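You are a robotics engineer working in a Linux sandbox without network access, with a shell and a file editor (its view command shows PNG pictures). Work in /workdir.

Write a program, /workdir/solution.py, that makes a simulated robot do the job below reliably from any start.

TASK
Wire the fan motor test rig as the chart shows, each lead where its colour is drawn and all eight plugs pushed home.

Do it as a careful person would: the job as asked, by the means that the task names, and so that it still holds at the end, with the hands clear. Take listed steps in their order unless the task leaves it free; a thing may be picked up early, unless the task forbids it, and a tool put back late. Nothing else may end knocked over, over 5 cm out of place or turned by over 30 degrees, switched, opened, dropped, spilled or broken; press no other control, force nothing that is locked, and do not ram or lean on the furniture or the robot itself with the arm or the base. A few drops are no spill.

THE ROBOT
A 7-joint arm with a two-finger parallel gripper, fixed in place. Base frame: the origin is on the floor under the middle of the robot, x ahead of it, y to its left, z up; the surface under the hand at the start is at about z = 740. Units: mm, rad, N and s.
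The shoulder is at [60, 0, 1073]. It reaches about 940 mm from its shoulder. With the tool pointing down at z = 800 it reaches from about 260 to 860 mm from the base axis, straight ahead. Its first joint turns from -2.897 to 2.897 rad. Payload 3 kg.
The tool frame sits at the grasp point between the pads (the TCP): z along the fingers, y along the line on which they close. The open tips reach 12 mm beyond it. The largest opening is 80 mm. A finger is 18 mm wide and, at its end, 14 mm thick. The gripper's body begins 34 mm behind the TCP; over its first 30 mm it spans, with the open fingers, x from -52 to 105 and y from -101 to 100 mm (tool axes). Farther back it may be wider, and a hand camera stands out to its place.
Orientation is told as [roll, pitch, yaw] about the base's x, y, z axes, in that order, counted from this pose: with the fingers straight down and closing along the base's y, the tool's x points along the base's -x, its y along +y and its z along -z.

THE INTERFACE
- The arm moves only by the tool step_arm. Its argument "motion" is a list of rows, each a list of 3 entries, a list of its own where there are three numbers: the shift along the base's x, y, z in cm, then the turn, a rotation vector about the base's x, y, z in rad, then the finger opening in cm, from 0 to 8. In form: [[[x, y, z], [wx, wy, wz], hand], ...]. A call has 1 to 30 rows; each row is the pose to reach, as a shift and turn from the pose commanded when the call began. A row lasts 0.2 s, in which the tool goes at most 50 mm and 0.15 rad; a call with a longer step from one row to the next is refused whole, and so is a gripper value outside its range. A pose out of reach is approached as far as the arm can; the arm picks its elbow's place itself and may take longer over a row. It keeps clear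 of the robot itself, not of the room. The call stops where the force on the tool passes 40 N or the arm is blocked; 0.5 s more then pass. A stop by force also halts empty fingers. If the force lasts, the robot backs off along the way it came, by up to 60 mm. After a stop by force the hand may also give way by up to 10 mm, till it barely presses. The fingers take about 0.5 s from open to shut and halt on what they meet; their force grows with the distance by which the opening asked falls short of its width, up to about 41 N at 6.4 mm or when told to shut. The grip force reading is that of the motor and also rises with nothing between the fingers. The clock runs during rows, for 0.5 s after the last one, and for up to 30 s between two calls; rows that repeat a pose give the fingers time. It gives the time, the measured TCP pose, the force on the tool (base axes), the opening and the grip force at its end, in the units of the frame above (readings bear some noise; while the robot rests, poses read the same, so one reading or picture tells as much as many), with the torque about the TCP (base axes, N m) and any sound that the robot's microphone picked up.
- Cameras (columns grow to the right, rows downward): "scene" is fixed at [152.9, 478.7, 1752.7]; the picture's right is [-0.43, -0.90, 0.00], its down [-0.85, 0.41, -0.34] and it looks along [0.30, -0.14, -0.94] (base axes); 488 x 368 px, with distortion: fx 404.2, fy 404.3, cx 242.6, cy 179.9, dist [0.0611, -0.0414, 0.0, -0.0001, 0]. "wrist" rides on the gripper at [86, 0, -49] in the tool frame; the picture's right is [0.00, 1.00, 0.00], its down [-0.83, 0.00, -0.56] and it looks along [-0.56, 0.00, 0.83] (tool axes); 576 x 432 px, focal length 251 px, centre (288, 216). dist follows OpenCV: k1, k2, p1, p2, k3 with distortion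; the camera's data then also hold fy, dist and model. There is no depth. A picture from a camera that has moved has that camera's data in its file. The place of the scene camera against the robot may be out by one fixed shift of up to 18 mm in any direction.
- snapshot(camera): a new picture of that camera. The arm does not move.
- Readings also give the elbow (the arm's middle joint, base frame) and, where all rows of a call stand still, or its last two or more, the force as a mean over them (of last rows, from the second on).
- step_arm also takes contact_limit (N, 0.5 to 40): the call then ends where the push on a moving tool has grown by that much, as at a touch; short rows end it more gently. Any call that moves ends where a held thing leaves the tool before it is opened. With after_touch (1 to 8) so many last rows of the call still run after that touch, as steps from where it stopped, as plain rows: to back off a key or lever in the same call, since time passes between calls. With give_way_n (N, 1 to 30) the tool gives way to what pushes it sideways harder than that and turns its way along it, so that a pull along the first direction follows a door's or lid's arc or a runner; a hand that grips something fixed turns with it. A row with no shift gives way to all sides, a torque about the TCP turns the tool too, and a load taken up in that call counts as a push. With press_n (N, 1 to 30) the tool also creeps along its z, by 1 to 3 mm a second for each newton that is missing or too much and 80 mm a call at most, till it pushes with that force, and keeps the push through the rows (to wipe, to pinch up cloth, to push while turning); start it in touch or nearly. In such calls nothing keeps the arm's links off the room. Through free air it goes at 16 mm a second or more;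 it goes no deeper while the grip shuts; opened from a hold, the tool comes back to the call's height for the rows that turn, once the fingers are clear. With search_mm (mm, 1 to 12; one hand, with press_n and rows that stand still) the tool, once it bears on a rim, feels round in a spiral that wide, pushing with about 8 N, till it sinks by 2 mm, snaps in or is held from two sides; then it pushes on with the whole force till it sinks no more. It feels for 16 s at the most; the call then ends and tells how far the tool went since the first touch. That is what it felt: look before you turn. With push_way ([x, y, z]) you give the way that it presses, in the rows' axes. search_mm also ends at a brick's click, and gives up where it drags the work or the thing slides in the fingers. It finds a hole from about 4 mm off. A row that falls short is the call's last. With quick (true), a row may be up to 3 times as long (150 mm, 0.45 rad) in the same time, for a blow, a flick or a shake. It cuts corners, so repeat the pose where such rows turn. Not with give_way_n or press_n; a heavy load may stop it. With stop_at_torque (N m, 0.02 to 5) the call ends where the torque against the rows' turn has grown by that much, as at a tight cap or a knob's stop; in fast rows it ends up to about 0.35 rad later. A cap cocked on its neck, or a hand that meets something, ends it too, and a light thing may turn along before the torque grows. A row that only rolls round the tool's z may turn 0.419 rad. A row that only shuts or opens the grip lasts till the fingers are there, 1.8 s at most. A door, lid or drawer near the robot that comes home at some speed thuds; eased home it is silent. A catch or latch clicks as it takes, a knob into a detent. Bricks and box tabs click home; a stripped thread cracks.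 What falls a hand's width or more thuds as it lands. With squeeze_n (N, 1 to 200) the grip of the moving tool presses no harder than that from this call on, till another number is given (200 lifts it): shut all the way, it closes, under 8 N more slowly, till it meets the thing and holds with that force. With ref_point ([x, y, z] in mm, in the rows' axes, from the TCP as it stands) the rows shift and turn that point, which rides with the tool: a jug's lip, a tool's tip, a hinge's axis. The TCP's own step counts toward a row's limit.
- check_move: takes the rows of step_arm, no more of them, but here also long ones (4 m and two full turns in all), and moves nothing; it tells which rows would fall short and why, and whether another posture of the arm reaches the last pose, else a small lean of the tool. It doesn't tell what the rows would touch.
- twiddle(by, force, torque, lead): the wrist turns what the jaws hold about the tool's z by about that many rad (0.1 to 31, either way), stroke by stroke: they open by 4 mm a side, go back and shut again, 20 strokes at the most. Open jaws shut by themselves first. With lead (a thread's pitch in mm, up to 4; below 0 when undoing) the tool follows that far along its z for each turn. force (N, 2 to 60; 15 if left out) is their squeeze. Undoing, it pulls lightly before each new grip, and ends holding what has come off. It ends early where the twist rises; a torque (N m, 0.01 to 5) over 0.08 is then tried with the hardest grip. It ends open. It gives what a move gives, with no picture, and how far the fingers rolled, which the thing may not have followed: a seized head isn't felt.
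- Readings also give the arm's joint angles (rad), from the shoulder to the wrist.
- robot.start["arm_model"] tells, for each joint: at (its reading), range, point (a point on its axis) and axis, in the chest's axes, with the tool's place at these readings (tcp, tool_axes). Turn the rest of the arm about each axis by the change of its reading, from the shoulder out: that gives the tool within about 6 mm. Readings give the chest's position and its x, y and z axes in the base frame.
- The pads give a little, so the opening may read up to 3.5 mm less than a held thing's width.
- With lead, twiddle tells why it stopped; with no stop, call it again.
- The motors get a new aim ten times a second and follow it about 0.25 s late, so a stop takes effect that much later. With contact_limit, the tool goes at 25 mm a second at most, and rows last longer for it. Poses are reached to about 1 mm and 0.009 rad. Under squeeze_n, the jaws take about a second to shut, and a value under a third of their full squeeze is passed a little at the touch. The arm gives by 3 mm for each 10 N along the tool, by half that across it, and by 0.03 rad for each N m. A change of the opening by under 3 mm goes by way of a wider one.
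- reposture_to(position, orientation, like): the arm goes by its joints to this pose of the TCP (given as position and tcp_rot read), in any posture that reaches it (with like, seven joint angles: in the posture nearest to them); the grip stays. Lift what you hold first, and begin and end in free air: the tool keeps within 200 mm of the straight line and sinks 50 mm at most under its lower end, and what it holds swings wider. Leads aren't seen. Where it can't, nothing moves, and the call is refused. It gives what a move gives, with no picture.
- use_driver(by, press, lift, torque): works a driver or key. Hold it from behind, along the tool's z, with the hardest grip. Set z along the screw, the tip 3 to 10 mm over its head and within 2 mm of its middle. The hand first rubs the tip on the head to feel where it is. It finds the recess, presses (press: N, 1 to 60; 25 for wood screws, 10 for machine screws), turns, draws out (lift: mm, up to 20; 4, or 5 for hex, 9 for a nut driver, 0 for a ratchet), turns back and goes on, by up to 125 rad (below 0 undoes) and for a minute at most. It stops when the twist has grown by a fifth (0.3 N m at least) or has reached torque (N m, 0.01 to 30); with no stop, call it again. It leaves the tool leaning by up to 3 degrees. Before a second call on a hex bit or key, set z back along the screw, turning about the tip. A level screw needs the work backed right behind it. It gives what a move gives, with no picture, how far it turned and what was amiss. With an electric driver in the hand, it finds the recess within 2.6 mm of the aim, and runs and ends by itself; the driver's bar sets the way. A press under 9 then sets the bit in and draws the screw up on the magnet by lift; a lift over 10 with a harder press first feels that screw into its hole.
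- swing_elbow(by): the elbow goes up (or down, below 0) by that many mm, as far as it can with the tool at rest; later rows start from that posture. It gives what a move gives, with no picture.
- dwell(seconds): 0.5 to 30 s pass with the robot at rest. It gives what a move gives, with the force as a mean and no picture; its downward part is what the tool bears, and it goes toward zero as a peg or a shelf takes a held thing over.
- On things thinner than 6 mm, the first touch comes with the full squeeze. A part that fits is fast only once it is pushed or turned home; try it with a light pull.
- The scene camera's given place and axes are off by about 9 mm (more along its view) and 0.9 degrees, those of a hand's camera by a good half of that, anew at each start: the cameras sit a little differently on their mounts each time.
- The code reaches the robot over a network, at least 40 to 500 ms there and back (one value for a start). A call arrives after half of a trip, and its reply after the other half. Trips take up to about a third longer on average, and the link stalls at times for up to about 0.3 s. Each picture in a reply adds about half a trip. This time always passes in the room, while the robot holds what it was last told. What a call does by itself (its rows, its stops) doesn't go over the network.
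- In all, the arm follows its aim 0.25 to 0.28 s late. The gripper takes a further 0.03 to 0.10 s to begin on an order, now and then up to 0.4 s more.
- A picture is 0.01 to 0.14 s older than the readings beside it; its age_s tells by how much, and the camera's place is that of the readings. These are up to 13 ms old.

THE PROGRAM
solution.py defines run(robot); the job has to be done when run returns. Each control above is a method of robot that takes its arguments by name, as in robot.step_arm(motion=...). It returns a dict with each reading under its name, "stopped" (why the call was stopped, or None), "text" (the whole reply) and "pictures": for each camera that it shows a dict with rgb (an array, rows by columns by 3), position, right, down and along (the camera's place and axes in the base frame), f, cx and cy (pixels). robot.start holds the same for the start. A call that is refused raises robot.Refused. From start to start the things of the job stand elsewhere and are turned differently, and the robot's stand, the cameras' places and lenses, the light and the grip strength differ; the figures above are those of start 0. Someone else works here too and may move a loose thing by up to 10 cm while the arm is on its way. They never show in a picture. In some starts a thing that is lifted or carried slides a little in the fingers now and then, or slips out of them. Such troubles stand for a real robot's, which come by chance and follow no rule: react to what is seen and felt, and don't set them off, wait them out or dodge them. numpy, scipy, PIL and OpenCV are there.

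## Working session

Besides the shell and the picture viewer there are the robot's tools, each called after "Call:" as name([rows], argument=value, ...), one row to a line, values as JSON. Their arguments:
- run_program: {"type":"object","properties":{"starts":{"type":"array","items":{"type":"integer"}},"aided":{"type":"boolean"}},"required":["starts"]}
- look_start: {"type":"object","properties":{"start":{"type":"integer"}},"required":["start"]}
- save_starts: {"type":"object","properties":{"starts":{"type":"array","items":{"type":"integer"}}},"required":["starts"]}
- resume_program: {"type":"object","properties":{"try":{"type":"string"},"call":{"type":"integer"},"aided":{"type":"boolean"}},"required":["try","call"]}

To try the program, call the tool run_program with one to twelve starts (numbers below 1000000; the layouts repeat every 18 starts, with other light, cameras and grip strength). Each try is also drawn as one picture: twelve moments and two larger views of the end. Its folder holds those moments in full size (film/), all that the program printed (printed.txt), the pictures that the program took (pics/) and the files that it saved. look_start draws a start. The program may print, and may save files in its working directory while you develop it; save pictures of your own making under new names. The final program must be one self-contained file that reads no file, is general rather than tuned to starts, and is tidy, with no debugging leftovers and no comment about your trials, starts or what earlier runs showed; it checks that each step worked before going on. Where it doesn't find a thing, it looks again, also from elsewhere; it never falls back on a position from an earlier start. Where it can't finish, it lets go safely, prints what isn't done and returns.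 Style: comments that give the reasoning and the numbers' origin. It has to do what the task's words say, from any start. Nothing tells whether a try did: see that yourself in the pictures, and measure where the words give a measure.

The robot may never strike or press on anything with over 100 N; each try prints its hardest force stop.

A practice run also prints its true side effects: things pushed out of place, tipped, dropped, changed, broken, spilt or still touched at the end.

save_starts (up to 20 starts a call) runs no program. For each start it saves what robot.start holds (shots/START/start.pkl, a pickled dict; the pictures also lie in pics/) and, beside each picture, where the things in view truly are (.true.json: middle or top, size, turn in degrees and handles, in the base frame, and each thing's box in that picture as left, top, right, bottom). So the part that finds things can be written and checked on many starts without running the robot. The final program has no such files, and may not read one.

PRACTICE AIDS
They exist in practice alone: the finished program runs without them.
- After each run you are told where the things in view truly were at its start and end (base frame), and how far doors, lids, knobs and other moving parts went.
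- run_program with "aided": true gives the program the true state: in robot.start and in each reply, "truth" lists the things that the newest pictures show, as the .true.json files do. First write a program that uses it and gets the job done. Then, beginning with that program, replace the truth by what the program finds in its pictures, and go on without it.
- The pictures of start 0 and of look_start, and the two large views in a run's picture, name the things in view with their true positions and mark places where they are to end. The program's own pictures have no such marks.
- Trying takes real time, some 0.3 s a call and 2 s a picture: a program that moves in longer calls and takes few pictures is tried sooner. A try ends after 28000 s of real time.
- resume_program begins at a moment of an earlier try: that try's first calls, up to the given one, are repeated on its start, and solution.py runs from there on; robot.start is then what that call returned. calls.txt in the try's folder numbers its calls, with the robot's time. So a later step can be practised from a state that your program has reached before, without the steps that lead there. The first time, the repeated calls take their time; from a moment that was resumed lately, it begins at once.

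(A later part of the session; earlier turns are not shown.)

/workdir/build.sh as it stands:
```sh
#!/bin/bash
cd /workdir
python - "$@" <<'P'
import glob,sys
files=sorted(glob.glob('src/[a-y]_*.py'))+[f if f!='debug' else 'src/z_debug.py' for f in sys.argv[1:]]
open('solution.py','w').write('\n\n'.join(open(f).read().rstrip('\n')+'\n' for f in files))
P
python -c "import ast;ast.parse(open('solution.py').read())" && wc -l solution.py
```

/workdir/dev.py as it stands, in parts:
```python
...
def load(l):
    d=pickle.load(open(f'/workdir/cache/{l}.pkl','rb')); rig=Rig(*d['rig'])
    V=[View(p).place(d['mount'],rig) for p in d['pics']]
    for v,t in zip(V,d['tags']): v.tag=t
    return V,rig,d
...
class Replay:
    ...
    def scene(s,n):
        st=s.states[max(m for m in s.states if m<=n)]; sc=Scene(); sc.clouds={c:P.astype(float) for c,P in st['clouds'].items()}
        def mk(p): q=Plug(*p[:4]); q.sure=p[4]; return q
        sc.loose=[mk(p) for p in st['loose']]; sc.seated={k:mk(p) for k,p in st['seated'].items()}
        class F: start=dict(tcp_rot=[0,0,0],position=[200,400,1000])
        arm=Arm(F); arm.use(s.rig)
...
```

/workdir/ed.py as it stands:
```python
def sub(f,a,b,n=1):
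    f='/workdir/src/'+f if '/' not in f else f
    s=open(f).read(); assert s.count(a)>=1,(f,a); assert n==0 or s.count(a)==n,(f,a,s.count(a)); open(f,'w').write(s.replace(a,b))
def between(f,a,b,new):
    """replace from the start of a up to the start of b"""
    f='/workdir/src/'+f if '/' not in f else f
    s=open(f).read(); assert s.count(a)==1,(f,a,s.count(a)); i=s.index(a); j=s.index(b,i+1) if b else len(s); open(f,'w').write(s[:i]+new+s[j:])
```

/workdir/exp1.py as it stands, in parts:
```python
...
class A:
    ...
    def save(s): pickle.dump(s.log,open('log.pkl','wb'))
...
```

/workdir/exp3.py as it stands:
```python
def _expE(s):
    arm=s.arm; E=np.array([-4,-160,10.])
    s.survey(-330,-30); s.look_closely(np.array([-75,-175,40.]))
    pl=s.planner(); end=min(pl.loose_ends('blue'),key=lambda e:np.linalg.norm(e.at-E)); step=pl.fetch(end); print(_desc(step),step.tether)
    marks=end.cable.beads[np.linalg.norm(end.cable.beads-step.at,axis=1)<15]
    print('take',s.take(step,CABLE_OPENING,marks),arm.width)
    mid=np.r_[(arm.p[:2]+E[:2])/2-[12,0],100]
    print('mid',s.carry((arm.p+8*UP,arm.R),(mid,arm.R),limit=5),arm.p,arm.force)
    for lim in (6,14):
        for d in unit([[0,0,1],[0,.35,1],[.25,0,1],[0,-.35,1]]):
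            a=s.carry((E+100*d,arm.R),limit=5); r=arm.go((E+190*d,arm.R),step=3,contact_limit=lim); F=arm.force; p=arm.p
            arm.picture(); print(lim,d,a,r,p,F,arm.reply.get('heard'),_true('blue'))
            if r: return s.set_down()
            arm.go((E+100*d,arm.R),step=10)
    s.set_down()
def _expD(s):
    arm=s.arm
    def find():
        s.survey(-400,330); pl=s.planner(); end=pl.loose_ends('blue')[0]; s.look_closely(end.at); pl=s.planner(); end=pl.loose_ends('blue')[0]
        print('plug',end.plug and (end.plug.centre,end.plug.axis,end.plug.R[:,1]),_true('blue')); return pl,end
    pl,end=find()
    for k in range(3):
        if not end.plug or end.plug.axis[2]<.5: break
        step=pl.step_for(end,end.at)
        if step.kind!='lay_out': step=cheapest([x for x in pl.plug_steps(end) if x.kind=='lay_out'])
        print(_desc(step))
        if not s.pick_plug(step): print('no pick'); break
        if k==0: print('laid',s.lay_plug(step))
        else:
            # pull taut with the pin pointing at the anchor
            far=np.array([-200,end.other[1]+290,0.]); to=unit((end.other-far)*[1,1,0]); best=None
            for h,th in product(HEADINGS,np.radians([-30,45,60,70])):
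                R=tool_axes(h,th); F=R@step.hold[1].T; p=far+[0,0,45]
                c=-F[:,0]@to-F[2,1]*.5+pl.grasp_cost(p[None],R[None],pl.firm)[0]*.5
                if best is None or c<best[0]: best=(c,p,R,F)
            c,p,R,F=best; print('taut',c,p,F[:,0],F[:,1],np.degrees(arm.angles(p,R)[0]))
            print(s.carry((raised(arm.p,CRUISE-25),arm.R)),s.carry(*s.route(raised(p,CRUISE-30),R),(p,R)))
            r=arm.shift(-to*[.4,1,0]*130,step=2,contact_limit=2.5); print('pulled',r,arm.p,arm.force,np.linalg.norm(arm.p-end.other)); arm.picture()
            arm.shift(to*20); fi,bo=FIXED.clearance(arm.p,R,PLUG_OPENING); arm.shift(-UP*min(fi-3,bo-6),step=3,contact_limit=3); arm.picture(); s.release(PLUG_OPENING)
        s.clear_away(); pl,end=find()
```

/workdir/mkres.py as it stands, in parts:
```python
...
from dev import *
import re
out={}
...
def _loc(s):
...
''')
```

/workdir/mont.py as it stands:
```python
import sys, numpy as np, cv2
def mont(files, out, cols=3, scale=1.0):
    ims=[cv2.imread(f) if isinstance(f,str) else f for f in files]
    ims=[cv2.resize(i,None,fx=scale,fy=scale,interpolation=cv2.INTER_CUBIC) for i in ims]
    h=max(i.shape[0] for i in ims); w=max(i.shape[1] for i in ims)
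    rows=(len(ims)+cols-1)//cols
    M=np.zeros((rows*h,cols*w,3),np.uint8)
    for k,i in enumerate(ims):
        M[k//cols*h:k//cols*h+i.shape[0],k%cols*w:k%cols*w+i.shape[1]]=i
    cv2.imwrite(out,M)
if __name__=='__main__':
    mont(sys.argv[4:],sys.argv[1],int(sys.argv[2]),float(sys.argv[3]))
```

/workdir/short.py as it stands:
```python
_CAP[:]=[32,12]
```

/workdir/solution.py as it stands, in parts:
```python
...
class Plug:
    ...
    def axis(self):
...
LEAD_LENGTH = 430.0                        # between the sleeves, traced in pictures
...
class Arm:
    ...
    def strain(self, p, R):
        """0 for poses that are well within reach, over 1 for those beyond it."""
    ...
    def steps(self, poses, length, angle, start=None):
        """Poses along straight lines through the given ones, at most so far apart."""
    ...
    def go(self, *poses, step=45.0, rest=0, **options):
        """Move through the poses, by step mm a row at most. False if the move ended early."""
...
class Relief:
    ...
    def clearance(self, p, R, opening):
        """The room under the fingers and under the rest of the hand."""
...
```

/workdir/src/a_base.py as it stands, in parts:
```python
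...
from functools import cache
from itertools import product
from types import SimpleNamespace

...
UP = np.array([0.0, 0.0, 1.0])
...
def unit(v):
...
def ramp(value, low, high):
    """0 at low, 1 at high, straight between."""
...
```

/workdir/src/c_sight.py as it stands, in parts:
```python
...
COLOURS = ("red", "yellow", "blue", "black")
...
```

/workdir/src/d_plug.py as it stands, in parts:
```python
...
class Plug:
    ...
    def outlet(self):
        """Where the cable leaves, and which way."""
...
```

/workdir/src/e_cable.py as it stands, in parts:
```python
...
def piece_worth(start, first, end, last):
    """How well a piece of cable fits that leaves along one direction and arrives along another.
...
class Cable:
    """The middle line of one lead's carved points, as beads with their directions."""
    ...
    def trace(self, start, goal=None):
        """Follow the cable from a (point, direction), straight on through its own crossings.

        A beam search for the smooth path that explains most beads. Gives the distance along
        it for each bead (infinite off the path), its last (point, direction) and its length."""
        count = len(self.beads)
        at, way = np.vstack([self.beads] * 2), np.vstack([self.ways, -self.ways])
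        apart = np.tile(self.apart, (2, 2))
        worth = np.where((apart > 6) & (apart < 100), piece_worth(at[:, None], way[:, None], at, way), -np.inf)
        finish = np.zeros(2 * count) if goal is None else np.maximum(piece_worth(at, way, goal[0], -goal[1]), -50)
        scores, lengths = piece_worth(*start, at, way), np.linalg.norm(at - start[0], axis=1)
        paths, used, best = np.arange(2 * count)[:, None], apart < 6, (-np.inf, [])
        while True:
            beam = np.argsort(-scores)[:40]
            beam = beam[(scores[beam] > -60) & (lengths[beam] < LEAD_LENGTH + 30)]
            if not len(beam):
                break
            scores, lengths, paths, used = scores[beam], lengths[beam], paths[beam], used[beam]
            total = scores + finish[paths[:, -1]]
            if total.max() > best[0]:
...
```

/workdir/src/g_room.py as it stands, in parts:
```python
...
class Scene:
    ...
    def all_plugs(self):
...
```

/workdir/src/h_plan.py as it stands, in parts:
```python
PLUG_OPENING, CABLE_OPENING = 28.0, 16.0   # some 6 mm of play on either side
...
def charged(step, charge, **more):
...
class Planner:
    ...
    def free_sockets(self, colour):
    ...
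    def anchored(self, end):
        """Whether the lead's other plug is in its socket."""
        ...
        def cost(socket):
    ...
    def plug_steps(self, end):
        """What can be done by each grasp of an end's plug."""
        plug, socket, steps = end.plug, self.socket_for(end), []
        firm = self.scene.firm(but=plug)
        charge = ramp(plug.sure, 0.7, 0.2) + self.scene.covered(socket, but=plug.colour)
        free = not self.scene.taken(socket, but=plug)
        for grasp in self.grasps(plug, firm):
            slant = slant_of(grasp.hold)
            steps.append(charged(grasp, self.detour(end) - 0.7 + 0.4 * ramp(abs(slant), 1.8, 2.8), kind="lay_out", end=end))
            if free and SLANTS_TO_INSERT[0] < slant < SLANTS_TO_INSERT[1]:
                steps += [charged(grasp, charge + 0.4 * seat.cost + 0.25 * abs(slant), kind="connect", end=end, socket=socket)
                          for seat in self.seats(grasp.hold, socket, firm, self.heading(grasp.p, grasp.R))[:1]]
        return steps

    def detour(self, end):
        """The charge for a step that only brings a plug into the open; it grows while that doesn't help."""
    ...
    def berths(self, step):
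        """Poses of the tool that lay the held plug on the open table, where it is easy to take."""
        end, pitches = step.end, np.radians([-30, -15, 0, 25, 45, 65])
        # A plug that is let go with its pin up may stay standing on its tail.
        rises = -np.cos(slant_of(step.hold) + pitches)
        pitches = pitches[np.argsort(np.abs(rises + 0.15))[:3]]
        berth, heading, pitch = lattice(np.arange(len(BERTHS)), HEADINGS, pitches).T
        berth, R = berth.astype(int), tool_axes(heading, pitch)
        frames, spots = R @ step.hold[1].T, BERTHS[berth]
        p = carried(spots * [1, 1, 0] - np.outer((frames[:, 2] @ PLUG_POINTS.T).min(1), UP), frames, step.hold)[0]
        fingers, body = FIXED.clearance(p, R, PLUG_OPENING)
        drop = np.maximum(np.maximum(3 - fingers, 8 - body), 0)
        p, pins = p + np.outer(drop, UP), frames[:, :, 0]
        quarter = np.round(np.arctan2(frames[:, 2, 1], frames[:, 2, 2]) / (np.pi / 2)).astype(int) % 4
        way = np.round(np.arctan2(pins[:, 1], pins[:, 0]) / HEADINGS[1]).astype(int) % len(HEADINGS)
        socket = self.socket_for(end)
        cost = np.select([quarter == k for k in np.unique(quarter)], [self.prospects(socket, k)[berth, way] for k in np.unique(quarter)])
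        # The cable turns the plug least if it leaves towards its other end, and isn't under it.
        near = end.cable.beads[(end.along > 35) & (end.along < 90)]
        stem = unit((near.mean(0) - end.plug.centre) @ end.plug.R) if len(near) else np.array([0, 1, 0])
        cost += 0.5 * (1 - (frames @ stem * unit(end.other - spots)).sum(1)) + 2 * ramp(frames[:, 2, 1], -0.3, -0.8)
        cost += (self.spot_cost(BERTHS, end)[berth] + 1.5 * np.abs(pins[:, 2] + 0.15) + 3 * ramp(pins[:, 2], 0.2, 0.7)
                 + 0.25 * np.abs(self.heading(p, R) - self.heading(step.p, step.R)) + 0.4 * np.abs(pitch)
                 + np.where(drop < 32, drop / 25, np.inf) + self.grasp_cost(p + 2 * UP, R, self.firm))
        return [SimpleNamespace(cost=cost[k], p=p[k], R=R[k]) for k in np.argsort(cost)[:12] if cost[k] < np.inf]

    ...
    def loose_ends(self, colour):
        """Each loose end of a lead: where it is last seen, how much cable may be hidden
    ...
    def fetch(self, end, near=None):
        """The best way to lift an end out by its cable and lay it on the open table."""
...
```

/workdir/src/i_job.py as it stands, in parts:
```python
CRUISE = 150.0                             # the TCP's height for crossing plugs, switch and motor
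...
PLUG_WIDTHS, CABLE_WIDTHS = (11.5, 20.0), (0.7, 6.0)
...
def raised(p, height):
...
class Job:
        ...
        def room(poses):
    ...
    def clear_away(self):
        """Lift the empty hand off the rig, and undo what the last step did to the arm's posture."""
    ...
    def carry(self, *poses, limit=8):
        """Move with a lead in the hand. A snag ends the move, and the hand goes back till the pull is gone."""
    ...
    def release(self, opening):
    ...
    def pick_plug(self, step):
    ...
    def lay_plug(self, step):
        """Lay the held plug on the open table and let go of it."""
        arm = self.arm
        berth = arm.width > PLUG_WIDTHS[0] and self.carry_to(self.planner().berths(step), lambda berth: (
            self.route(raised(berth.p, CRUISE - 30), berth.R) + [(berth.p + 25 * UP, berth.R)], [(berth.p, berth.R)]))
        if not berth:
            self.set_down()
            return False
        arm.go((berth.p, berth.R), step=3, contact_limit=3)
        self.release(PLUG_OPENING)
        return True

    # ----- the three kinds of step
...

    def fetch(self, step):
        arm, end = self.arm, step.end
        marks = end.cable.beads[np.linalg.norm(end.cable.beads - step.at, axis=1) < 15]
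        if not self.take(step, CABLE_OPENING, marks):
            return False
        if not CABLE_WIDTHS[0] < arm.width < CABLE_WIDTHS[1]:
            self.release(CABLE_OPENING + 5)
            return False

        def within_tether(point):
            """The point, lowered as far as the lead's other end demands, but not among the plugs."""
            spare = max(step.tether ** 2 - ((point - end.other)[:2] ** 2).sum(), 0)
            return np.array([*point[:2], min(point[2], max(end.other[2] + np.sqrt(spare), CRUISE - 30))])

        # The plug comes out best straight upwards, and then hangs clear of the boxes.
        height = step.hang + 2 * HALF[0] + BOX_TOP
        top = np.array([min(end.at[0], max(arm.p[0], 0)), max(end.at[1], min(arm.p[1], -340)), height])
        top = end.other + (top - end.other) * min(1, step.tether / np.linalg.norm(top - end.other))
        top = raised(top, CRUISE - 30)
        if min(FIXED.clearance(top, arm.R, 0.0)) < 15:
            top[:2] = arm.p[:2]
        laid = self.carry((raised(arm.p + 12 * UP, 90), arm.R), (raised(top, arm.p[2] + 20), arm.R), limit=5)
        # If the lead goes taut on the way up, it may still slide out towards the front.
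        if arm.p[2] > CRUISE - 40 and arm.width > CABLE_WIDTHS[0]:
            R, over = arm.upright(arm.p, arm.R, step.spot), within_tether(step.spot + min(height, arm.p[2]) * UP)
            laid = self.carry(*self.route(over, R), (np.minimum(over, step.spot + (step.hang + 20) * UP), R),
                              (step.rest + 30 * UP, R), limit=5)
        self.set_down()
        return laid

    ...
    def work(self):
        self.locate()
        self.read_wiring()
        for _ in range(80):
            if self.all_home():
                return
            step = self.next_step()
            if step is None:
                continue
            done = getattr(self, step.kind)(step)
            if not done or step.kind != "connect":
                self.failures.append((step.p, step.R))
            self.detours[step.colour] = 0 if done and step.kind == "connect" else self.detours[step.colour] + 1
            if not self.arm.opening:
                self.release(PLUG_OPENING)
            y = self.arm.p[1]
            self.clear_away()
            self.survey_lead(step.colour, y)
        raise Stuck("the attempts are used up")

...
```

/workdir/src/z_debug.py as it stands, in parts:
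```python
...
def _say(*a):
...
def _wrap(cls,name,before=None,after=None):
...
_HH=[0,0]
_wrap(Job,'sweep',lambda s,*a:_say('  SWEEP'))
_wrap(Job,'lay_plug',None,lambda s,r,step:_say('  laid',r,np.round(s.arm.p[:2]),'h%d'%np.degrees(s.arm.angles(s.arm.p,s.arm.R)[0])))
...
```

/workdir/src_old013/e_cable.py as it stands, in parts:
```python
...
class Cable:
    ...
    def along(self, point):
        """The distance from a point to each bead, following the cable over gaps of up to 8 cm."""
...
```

View /workdir/runs/019_start5/film.png

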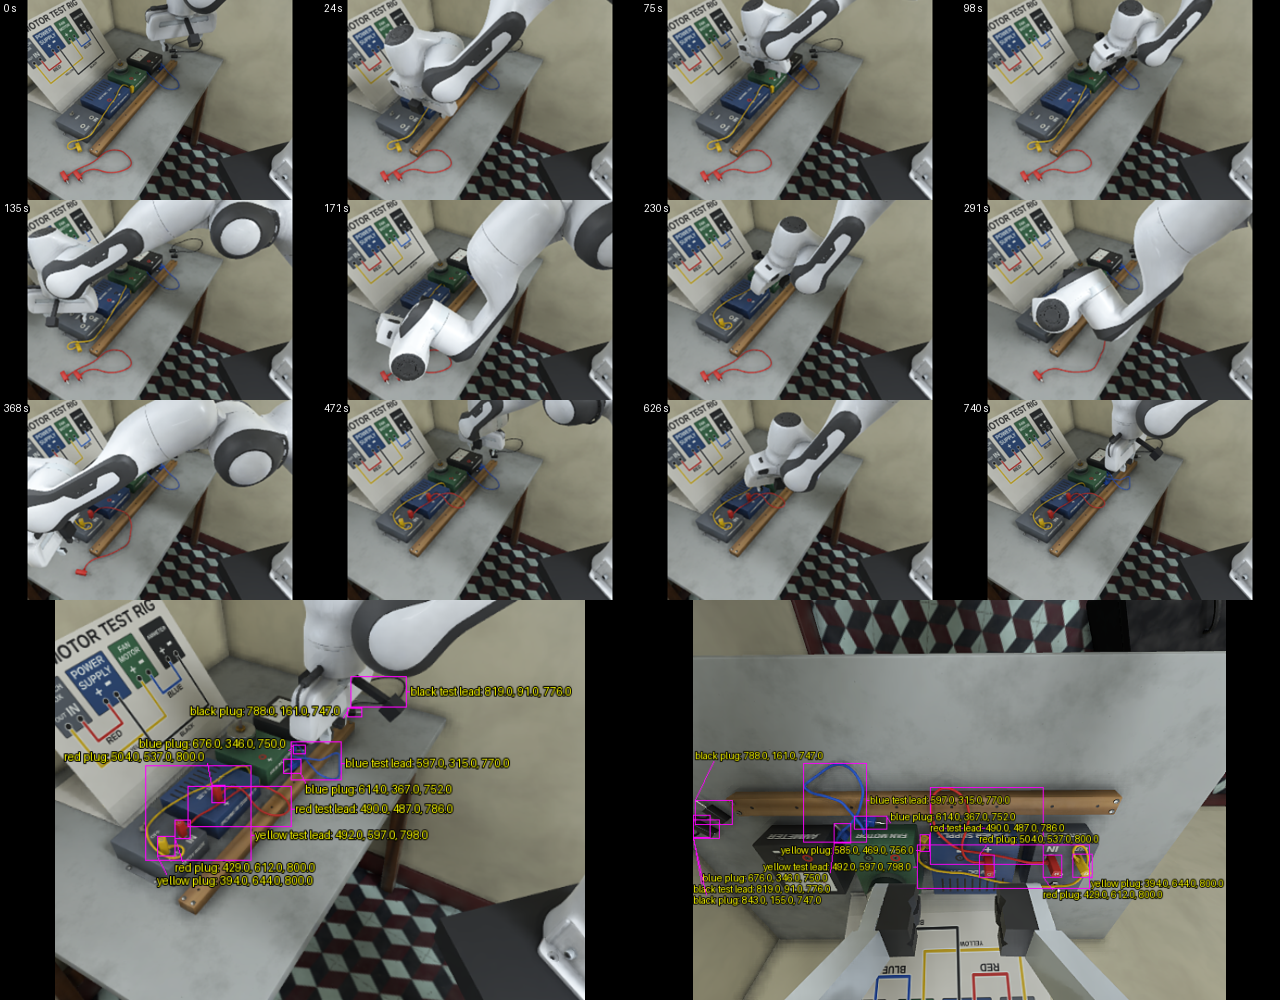

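```bash
cd /workdir; python - <<'P'
from dev import *
R=Replay('018_5'); pl=R.scene(311)
for e in pl.loose_ends('blue'):
    o=np.argsort(e.along); o=o[np.isfinite(e.along[o])][::9]
    print(e.at,e.length); print(np.c_[e.along[o],e.cable.beads[o]].round().astype(int).tolist())
P
python - <<'P'
s=open('/workdir/exp3.py').read()
s=s.replace("step=pl.fetch(end); print","end.along=np.linalg.norm(end.cable.beads-E,axis=1); step=pl.fetch(end,np.array([-95,-112,28.])); print")
s=s.replace("for k in range(3):\n","k=-1\n    for _ in range(7):\n        if k==2: break\n")
s=s.replace("if not s.pick_plug(step): print('no pick'); break\n","if not s.pick_plug(step): print('no pick'); s.failures+=[(step.p,step.R)]*3; s.clear_away(); pl,end=find(); continue\n        k+=1\n")
open('/workdir/exp3.py','w').write(s)
P
./build.sh debug res.py exp3.py
```

```text
[  -2.59 -158.11    9.77] 458.75973152213777
[[58, -24, -189, 55], [94, -57, -188, 52], [111, -68, -187, 48], [139, -95, -184, 38], [170, -120, -167, 25], [197, -129, -144, 18], [235, -113, -108, 21], [253, -101, -104, 24], [292, -64, -112, 32], [314, -51, -124, 30], [336, -29, -143, 21], [348, -23, -148, 19], [359, -17, -156, 28], [369, -11, -160, 20], [387, 0, -165, 7]]
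2092 solution.py
```

```bash
cd /workdir; cat > t38.py <<'P'
from dev import *
res=[]
for st in (0,2,3,5,7,9,10,13):
    R=Replay('018_%d'%st)
    for n in sorted(R.states)[::2]:
        pl=R.scene(n)
        for c in COLOURS:
            plugs=[p for p in pl.scene.all_plugs() if p.colour==c and p.known]
            if not plugs or not pl.free_sockets(c): continue
            cab=Cable(pl.scene.clouds[c],plugs)
            if not len(cab.beads): continue
            along,(pt,w),L=cab.trace(*[p.outlet for p in plugs])
            g0=along.min(); g1=np.linalg.norm(pt-plugs[1].outlet[0]) if len(plugs)==2 else -1
            res.append((st,n,COLOURS.index(c),g0,g1,L+max(g1,0),np.isfinite(along).mean()))
np.save(sys.argv[1],np.array(res))
P
python t38.py v/tr0.npy; python - <<'P'
from ed import *
sub('e_cable.py','''        finish = np.zeros(2 * count) if goal is None else np.maximum(piece_worth(at, way, goal[0], -goal[1]), -50)
        scores, lengths = piece_worth(*start, at, way), np.linalg.norm(at - start[0], axis=1)
''','''        # A cable may be kinked at a sleeve, so there a short gap is allowed in any direction.
        lengths, finish = np.linalg.norm(at - start[0], axis=1), np.zeros(2 * count)
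        scores = np.maximum(piece_worth(*start, at, way), -10 - lengths)
        if goal is not None:
            finish = np.maximum(piece_worth(at, way, goal[0], -goal[1]), -10 - np.linalg.norm(at - goal[0], axis=1).clip(0, 50))
''')
P
python t38.py v/tr1.npy; python - <<'P'
import numpy as np
np.set_printoptions(precision=1,suppress=True,linewidth=200)
a,b=np.load('/workdir/v/tr0.npy'),np.load('/workdir/v/tr1.npy')
print(len(a)); two=a[:,4]>=0
for x in (a,b): print('gap0>35',(x[:,3]>35).sum(),'gap1>35',(x[:,4]>35).sum(),'len',np.percentile(x[two,5],[5,25,50,75,95]),'expl',x[:,6].mean().round(3))
d=np.abs(a[:,3:6]-b[:,3:6]).max(1)>25
for x,y in zip(a[d],b[d]): print(x[:3].astype(int),x[3:],y[3:])
P
```

```text
263
gap0>35 21 gap1>35 13 len [346.1 432.6 438.5 443.  471.5] expl 0.707
gap0>35 15 gap1>35 12 len [369.2 435.4 440.6 446.6 461.2] expl 0.716
[ 2 37  0] [ 11.6  29.7 484.9   0.7] [ 11.6   8.5 437.1   0.6]
[  2 137   0] [ 44.4   9.5 430.7   0.7] [  8.8   9.5 433.9   0.8]
[  3 229   3] [ 11.2  18.6 396.2   0.4] [  7.   12.2 422.8   0.5]
[   3 1014    2] [ 28.3  28.7 484.2   0.9] [ 28.3  12.8 445.3   0.9]
[   3 1184    3] [  9.4  10.3 304.1   0.5] [  9.4  10.3 428.5   0.7]
[   3 1262    2] [ 12.4  27.  483.7   0.9] [ 12.4  12.4 448.1   0.8]
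[ 5 37  2] [ 18.6   9.  432.2   0.7] [ 18.6  24.9 482.2   0.8]
[  5 311   2] [ 57.9  71.7 458.8   0.6] [  6.5  10.6 448.4   0.7]
[  5 421   1] [ 58.9   9.3 434.    0.4] [  7.3   9.3 462.7   0.4]
[  7 327   1] [ 15.3  22.1 445.9   0.7] [ 15.3  20.4 473.9   0.7]
[  7 569   3] [ 97.   -1.  459.2   0.4] [  7.9  -1.  456.8   0.6]
[  9 946   2] [ 12.2  26.7 484.2   0.8] [ 12.2  15.1 455.3   0.8]
[   9 1034    2] [ 10.1  24.3 481.8   0.9] [ 10.1  14.8 451.8   0.8]
[   9 1118    2] [  9.8  23.7 477.    0.9] [  9.8  15.  449.8   0.9]
[   9 1210    2] [ 10.4  23.7 477.    0.9] [ 10.4  15.  449.7   0.9]
[ 10 220   1] [ 70.4  11.6 422.7   0.5] [ 17.5  11.6 463.    0.6]
[ 13 884   3] [ 29.3  13.5 280.    0.4] [ 27.3  13.5 442.9   0.7]
```

```bash
cd /workdir; sed -i 's/end.along=np.linalg.norm(end.cable.beads-E,axis=1); step=pl.fetch(end,np.array(\[-95,-112,28.\]))/step=pl.fetch(end,np.array([-105,-105,24.]))/; s/s.look_closely(np.array(\[-75,-175,40.\]))/s.look_closely(np.array([-75,-130,40.]))/' exp3.py; ./build.sh debug res.py exp3.py
```

```text
2095 solution.py
```

Call:
resume_program(try="018_start5", call=310, aided=true)

```text
start 5: the program ran to its end; ended at 744 s after 48 calls; force stops 1, the hardest at 67 N; side effects: none; picture: runs/021_start5/film.png
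truly, at the start (base frame, mm): red test lead middle [249.0, 591.0, 747.0]; red plug middle [226.0, 674.0, 747.0], turned 102.0 degrees; red plug middle [233.0, 714.0, 747.0], turned -67.0 degrees; yellow test lead middle [444.0, 574.0, 784.0]; yellow plug middle [347.0, 681.0, 747.0], turned -76.0 degrees; yellow plug middle [565.0, 442.0, 766.0], turned 117.0 degrees; blue test lead middle [613.0, 277.0, 759.0]; blue plug middle [680.0, 356.0, 750.0], turned -65.0 degrees; blue plug middle [699.0, 271.0, 752.0], turned -155.0 degrees; black test lead middle [819.0, 91.0, 776.0]; black plug middle [843.0, 155.0, 747.0], turned 170.0 degrees; black plug middle [788.0, 161.0, 747.0], turned -26.0 degrees
truly, at the end (base frame, mm): red test lead middle [490.0, 487.0, 786.0]; red plug middle [504.0, 537.0, 800.0], turned 38.0 degrees; red plug middle [429.0, 612.0, 800.0], turned 39.0 degrees; yellow test lead middle [492.0, 597.0, 798.0]; yellow plug middle [394.0, 644.0, 800.0], turned -4.0 degrees; yellow plug middle [585.0, 469.0, 756.0], turned 123.0 degrees; blue test lead middle [670.0, 338.0, 791.0]; blue plug middle [715.0, 321.0, 803.0], turned -32.0 degrees; black test lead middle [819.0, 91.0, 776.0]; black plug middle [843.0, 155.0, 747.0], turned 170.0 degrees; black plug middle [788.0, 161.0, 747.0], turned -26.0 degrees
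fetch blue c2.0 at[ -81 -105   29] h-15 t0 hang272(hid0) end[  -3 -157    9] pz34.9 spot[-170.  -20.] 159.17455350317172
take True 2.0
mid False [ -80.7 -104.5   34.9] [ 1.8 -2.  -0.4]
6 [0. 0. 1.] False True [  -4. -160.  200.] [ 0.4  0.5 -0.8] None [(array([  16.3, -153.2,  106. ]), 116), (array([  -4.9, -205.5,   63. ]), 0)]
Not done, because experiment over. No plug is home in: supply -, motor +, motor -, ammeter -
seated 4  | calls 48 sim 744 real 115
```

Call:
resume_program(try="018_start9", call=991, aided=true)

```text
start 9: the program ran to its end; ended at 2232 s after 160 calls; force stops 0; side effects: none; picture: runs/022_start9/film.png
truly, at the start (base frame, mm): red test lead middle [218.0, 652.0, 759.0]; red plug middle [248.0, 719.0, 747.0], turned -17.0 degrees; red plug middle [298.0, 725.0, 748.0], turned -159.0 degrees; yellow test lead middle [417.0, 430.0, 761.0]; yellow plug middle [352.0, 542.0, 766.0], turned 117.0 degrees; yellow plug middle [444.0, 460.0, 747.0], turned 57.0 degrees; blue test lead middle [617.0, 372.0, 791.0]; blue plug middle [647.0, 238.0, 770.0], turned 95.0 degrees; blue plug middle [497.0, 399.0, 751.0], turned 113.0 degrees; black test lead middle [444.0, 347.0, 754.0]; black plug middle [378.0, 523.0, 749.0], turned -103.0 degrees; black plug middle [550.0, 329.0, 770.0], turned 20.0 degrees
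truly, at the end (base frame, mm): red test lead middle [353.0, 582.0, 799.0]; red plug middle [427.0, 538.0, 800.0], turned -46.0 degrees; red plug middle [353.0, 619.0, 800.0], turned -143.0 degrees; yellow test lead middle [239.0, 496.0, 767.0]; yellow plug middle [324.0, 644.0, 800.0], turned 4.0 degrees; yellow plug middle [275.0, 445.0, 747.0], turned 167.0 degrees; blue test lead middle [437.0, 387.0, 770.0]; blue plug middle [642.0, 326.0, 800.0], turned -105.0 degrees; blue plug middle [297.0, 387.0, 751.0], turned 50.0 degrees; black test lead middle [582.0, 383.0, 809.0]; black plug middle [682.0, 296.0, 800.0], turned 155.0 degrees; black plug middle [463.0, 504.0, 800.0], turned 0.0 degrees
plug (array([-182. ,  -36.5,   18.4]), array([-0.1, -0.2,  1. ]), array([ 0.8, -0.6, -0.1])) [(array([  -2.6, -199.9,   60. ]), 1), (array([-180.8,  -41.5,   27. ]), 167)]
lay_out blue c7.2 at[-182  -36   18] h144 t25 a-160 q0.60 s2.0
laid True
plug (array([-196.6,  -23.5,   19.1]), array([ 0. , -0.3,  1. ]), array([ 0.8, -0.6, -0.2])) [(array([  -2.6, -199.9,   60. ]), 0), (array([-194.3,  -28.1,   27. ]), 165)]
lay_out blue c7.5 at[-197  -24   19] h-39 t33 a160 q0.60 s0.2
taut -1.1474463510268276 [-200.    84.2   45. ] [ 0.4 -0.7  0.6] [-0.3  0.6  0.8] 119.99999999999997
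True True
pulled False [-209.5  123.2   45.5] [ 0.5 -2.2  0.4] 387.11732049451456
plug (array([-203.6,   97.9,    8.4]), array([ 0.1, -1. , -0.1]), array([-0.1, -0.1,  1. ])) [(array([  -3.3, -199.2,   60. ]), 1), (array([-204.2,   87.9,   11. ]), 90)]
Not done, because experiment over. No plug is home in: motor +, motor -
seated 6  | calls 160 sim 2231 real 399
```

```bash
cd /workdir; cat runs/021_start5/log.txt | cut -c1-200; echo; cat runs/022_start9/log.txt | cut -c1-200
```

```text
[1 651s]   unwind [ -60.3 -202.5  139.3] [ 1.1  0.9 -0.8  1.5  0.8  1.2  0.3]
[37 715s]   take True w 2.0 off [1.4 0.2 0.4]
[38 715s]    stop: CONTACT  F [6.6, 0.0, -1.6] w 2.0
[40 718s]    stop: stopped in row 7: the force on the tool passed its limit at 67 N (the   F [1.1, -0.3, -0.7] w 1.9
[44 733s]   set_down [  -3.8 -158.9  200.3] w 1.9
[48 744s] {'step_arm': [31, 88.17168116569519], 'reposture_to': [1, 2.1672203540802], 'snapshot': [15, 16.86118721961975], 'check_move': [1, 0.24907422065734863]} 8.96559027

[48 2014s]   take True w 13.6 off [-1.4 -0.7 -0.1]
[51 2017s]   held True w 13.6 [0 1 0] dt0 > [0 1 0] dt0 
[57 2036s]   laid True [-227.   60.] h120
[58 2037s]   unwind [-226.7   60.1  135. ] [ 0.8  0.3  0.5  2.5 -1.4  1.3 -0.4]
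[106 2128s]   take True w 13.6 off [ 0.2 -0.9 -0.3]
[109 2131s]   held True w 13.5 [0 2 1] dt0 > [0 2 1] dt0 
[113 2145s]    stop: CONTACT  F [1.9, -1.2, 0.4] w 13.5
[116 2151s]    stop: CONTACT  F [0.7, 0.2, 1.2] w 13.5
[160 2232s] {'step_arm': [93, 264.41078066825867], 'snapshot': [63, 65.92380499839783], 'check_move': [3, 1.6836154460906982], 'reposture_to': [1, 3.2949705123901367]} 66.899043018
```

```bash
cd /workdir; python - <<'P'
from ed import *
f='h_plan.py'
sub(f,'''        cost += 0.5 * (1 - (frames @ stem * unit(end.other - spots)).sum(1)) + 2 * ramp(frames[:, 2, 1], -0.3, -0.8)
''','''        # A lead keeps its bends, and they bring the plug back to the same attitude. Drawn taut, it loses them.
        taut = self.anchored(end) and (end.plug.axis[2] > 0.5 or self.detours[end.colour] > 3)
        if taut:
            stem = 2 * unit([1, 0.5, 0])
        cost += 0.5 * (1 - (frames @ stem * unit(end.other - spots)).sum(1)) + 2 * ramp(frames[:, 2, 1], -0.3, -0.8)
''')
sub(f,"return [SimpleNamespace(cost=cost[k], p=p[k], R=R[k]) for k in np.argsort(cost)[:12] if cost[k] < np.inf]","return [SimpleNamespace(cost=cost[k], p=p[k], R=R[k], taut=taut) for k in np.argsort(cost)[:12] if cost[k] < np.inf]")
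sub(f,'''            steps.append(charged(grasp, self.detour(end) - 0.7 + 0.4 * ramp(abs(slant), 1.8, 2.8), kind="lay_out", end=end))
''','''            # A plug that stands pin up is best laid down once its lead can be drawn taut.
            upturned = ramp(abs(slant), 1.8, 2.8) * (0.4 if self.anchored(end) else 2)
            steps.append(charged(grasp, self.detour(end) - 0.7 + upturned, kind="lay_out", end=end))
''')
f='i_job.py'
sub(f,'''        arm.go((berth.p, berth.R), step=3, contact_limit=3)
        self.release(PLUG_OPENING)
        return True
''','''        if berth.taut:
            self.draw_taut(step.end.other)
        arm.go((berth.p, berth.R), step=3, contact_limit=3)
        self.release(PLUG_OPENING)
        return True

    def draw_taut(self, anchor):
        """Pull the held plug away from its lead's socket, sideways and too lightly to loosen that, and come back."""
        arm, firm = self.arm, self.scene.firm()
        start, away = (arm.p, arm.R), (arm.p - anchor) * [1, 1, 0]
        way = arm.steps([(anchor * [1, 1, 0] + (LEAD_LENGTH + 30) * unit(away) + arm.p[2] * UP, arm.R)], 10, 1)
        way = list(takewhile(lambda pose: min(firm.clearance(*pose, arm.width)) > 4 and arm.strain(*pose) < 1, way))
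        if way:
            arm.go(way[-1], step=2, contact_limit=2.5)
            arm.go(start, step=10)
''')
sub('a_base.py',"from itertools import product\n","from itertools import product, takewhile\n")
sub(f,'''        laid = self.carry((raised(arm.p + 12 * UP, 90), arm.R), (raised(top, arm.p[2] + 20), arm.R), limit=5)
''','''        # A seated plug comes out at 6 to 8 N; the pull only gets harder than that if nothing else helps.
        limit = np.clip(2 * self.detours[step.colour] - 1, 5, 15)
        laid = self.carry((raised(arm.p + 12 * UP, 90), arm.R), (raised(top, arm.p[2] + 20), arm.R), limit=limit)
        if not laid and arm.p[2] < CRUISE - 40 and arm.width > CABLE_WIDTHS[0]:
            self.carry(*self.arc_over(end.at), (top, arm.R), limit=limit)
''')
sub(f,'''                              (step.rest + 30 * UP, R), limit=5)
''','''                              (step.rest + 30 * UP, R), limit=limit)
''')
sub(f,'''    def fetch(self, step):
''','''    def arc_over(self, point):
        """A way up that gets no farther from a point, as far as there is room. A plug that jams
        when it is pulled along the table still comes out upwards."""
        arm, firm = self.arm, self.scene.firm()
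        apart = arm.p - point
        angles = np.linspace(np.arcsin(unit(apart)[2]), np.pi / 2, 9)[1:]
        arc = [(point + (np.linalg.norm(apart) - 3) * (np.cos(a) * unit(apart * [1, 1, 0]) + np.sin(a) * UP), arm.R) for a in angles]
        arc = [(arm.p, arm.R), *takewhile(lambda pose: min(firm.clearance(*pose, 12.0)) > 4, arc)]
        return arc + [(raised(arc[-1][0], CRUISE - 40), arm.R)]

    def fetch(self, step):
''')
sub(f,"for _ in range(80):","for _ in range(100):")
f='z_debug.py'
sub(f,"_wrap(Job,'sweep',","_wrap(Job,'draw_taut',lambda s,*a:_say('  TAUT'))\n_wrap(Job,'arc_over',lambda s,*a:_say('  ARC'))\n_wrap(Job,'sweep',")
P
echo "_CAP[:]=[34,14]" > short.py; ./build.sh debug short.py; python t37.py 018_9:992:blue 018_9:1252:blue; python -m pyflakes solution.py 2>/dev/null | head; cp -r src src_old023
```

```text
2076 solution.py
018_9:992:blue end[-177.  -42.   24.] pin[-0.1 -0.2  1. ] lay_out c8.8 a-160 h146 -> berth c4.8 p[-186. -338.   40.] h14 pin[1.  0.3 0.1] slv[-0.1 -0.   1. ] sock5 6.8s
018_9:1252:blue end[-164.  -63.   23.] pin[0. 0. 1.] lay_out c11.2 a-160 h168 -> berth c4.9 p[-186. -338.   40.] h14 pin[1.  0.3 0.1] slv[-0.1 -0.   1. ] sock5 6.8s
```

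```bash
cd /workdir; python - <<'P'
from ed import *
f='h_plan.py'
sub(f,'''            stem = 2 * unit([1, 0.5, 0])
''','''            stem, far = 2 * unit([1, 0.5, 0]), end.other + LEAD_LENGTH * unit(spots - end.other)
            cost += 3 * ramp(np.abs(far[:, 1]), 330, 400) + 3 * ramp(far[:, 0], -320, -400)
''')
P
./build.sh debug short.py; python t37.py 018_9:992:blue 018_9:1252:blue; cp src/* src_old023/
```

```text
2077 solution.py
018_9:992:blue end[-177.  -42.   24.] pin[-0.1 -0.2  1. ] lay_out c10.3 a-160 h146 -> berth c7.0 p[-187.   20.   22.] h0 pin[0.9 0.  0.4] slv[-0.4 -0.   0.9] sock5 6.8s
018_9:1252:blue end[-164.  -63.   23.] pin[0. 0. 1.] lay_out c12.9 a160 h0 -> berth c8.3 p[-190.   -2.   23.] h135 pin[ 0.4 -0.4  0.8] slv[-0.6  0.6  0.6] sock5 7.0s
```

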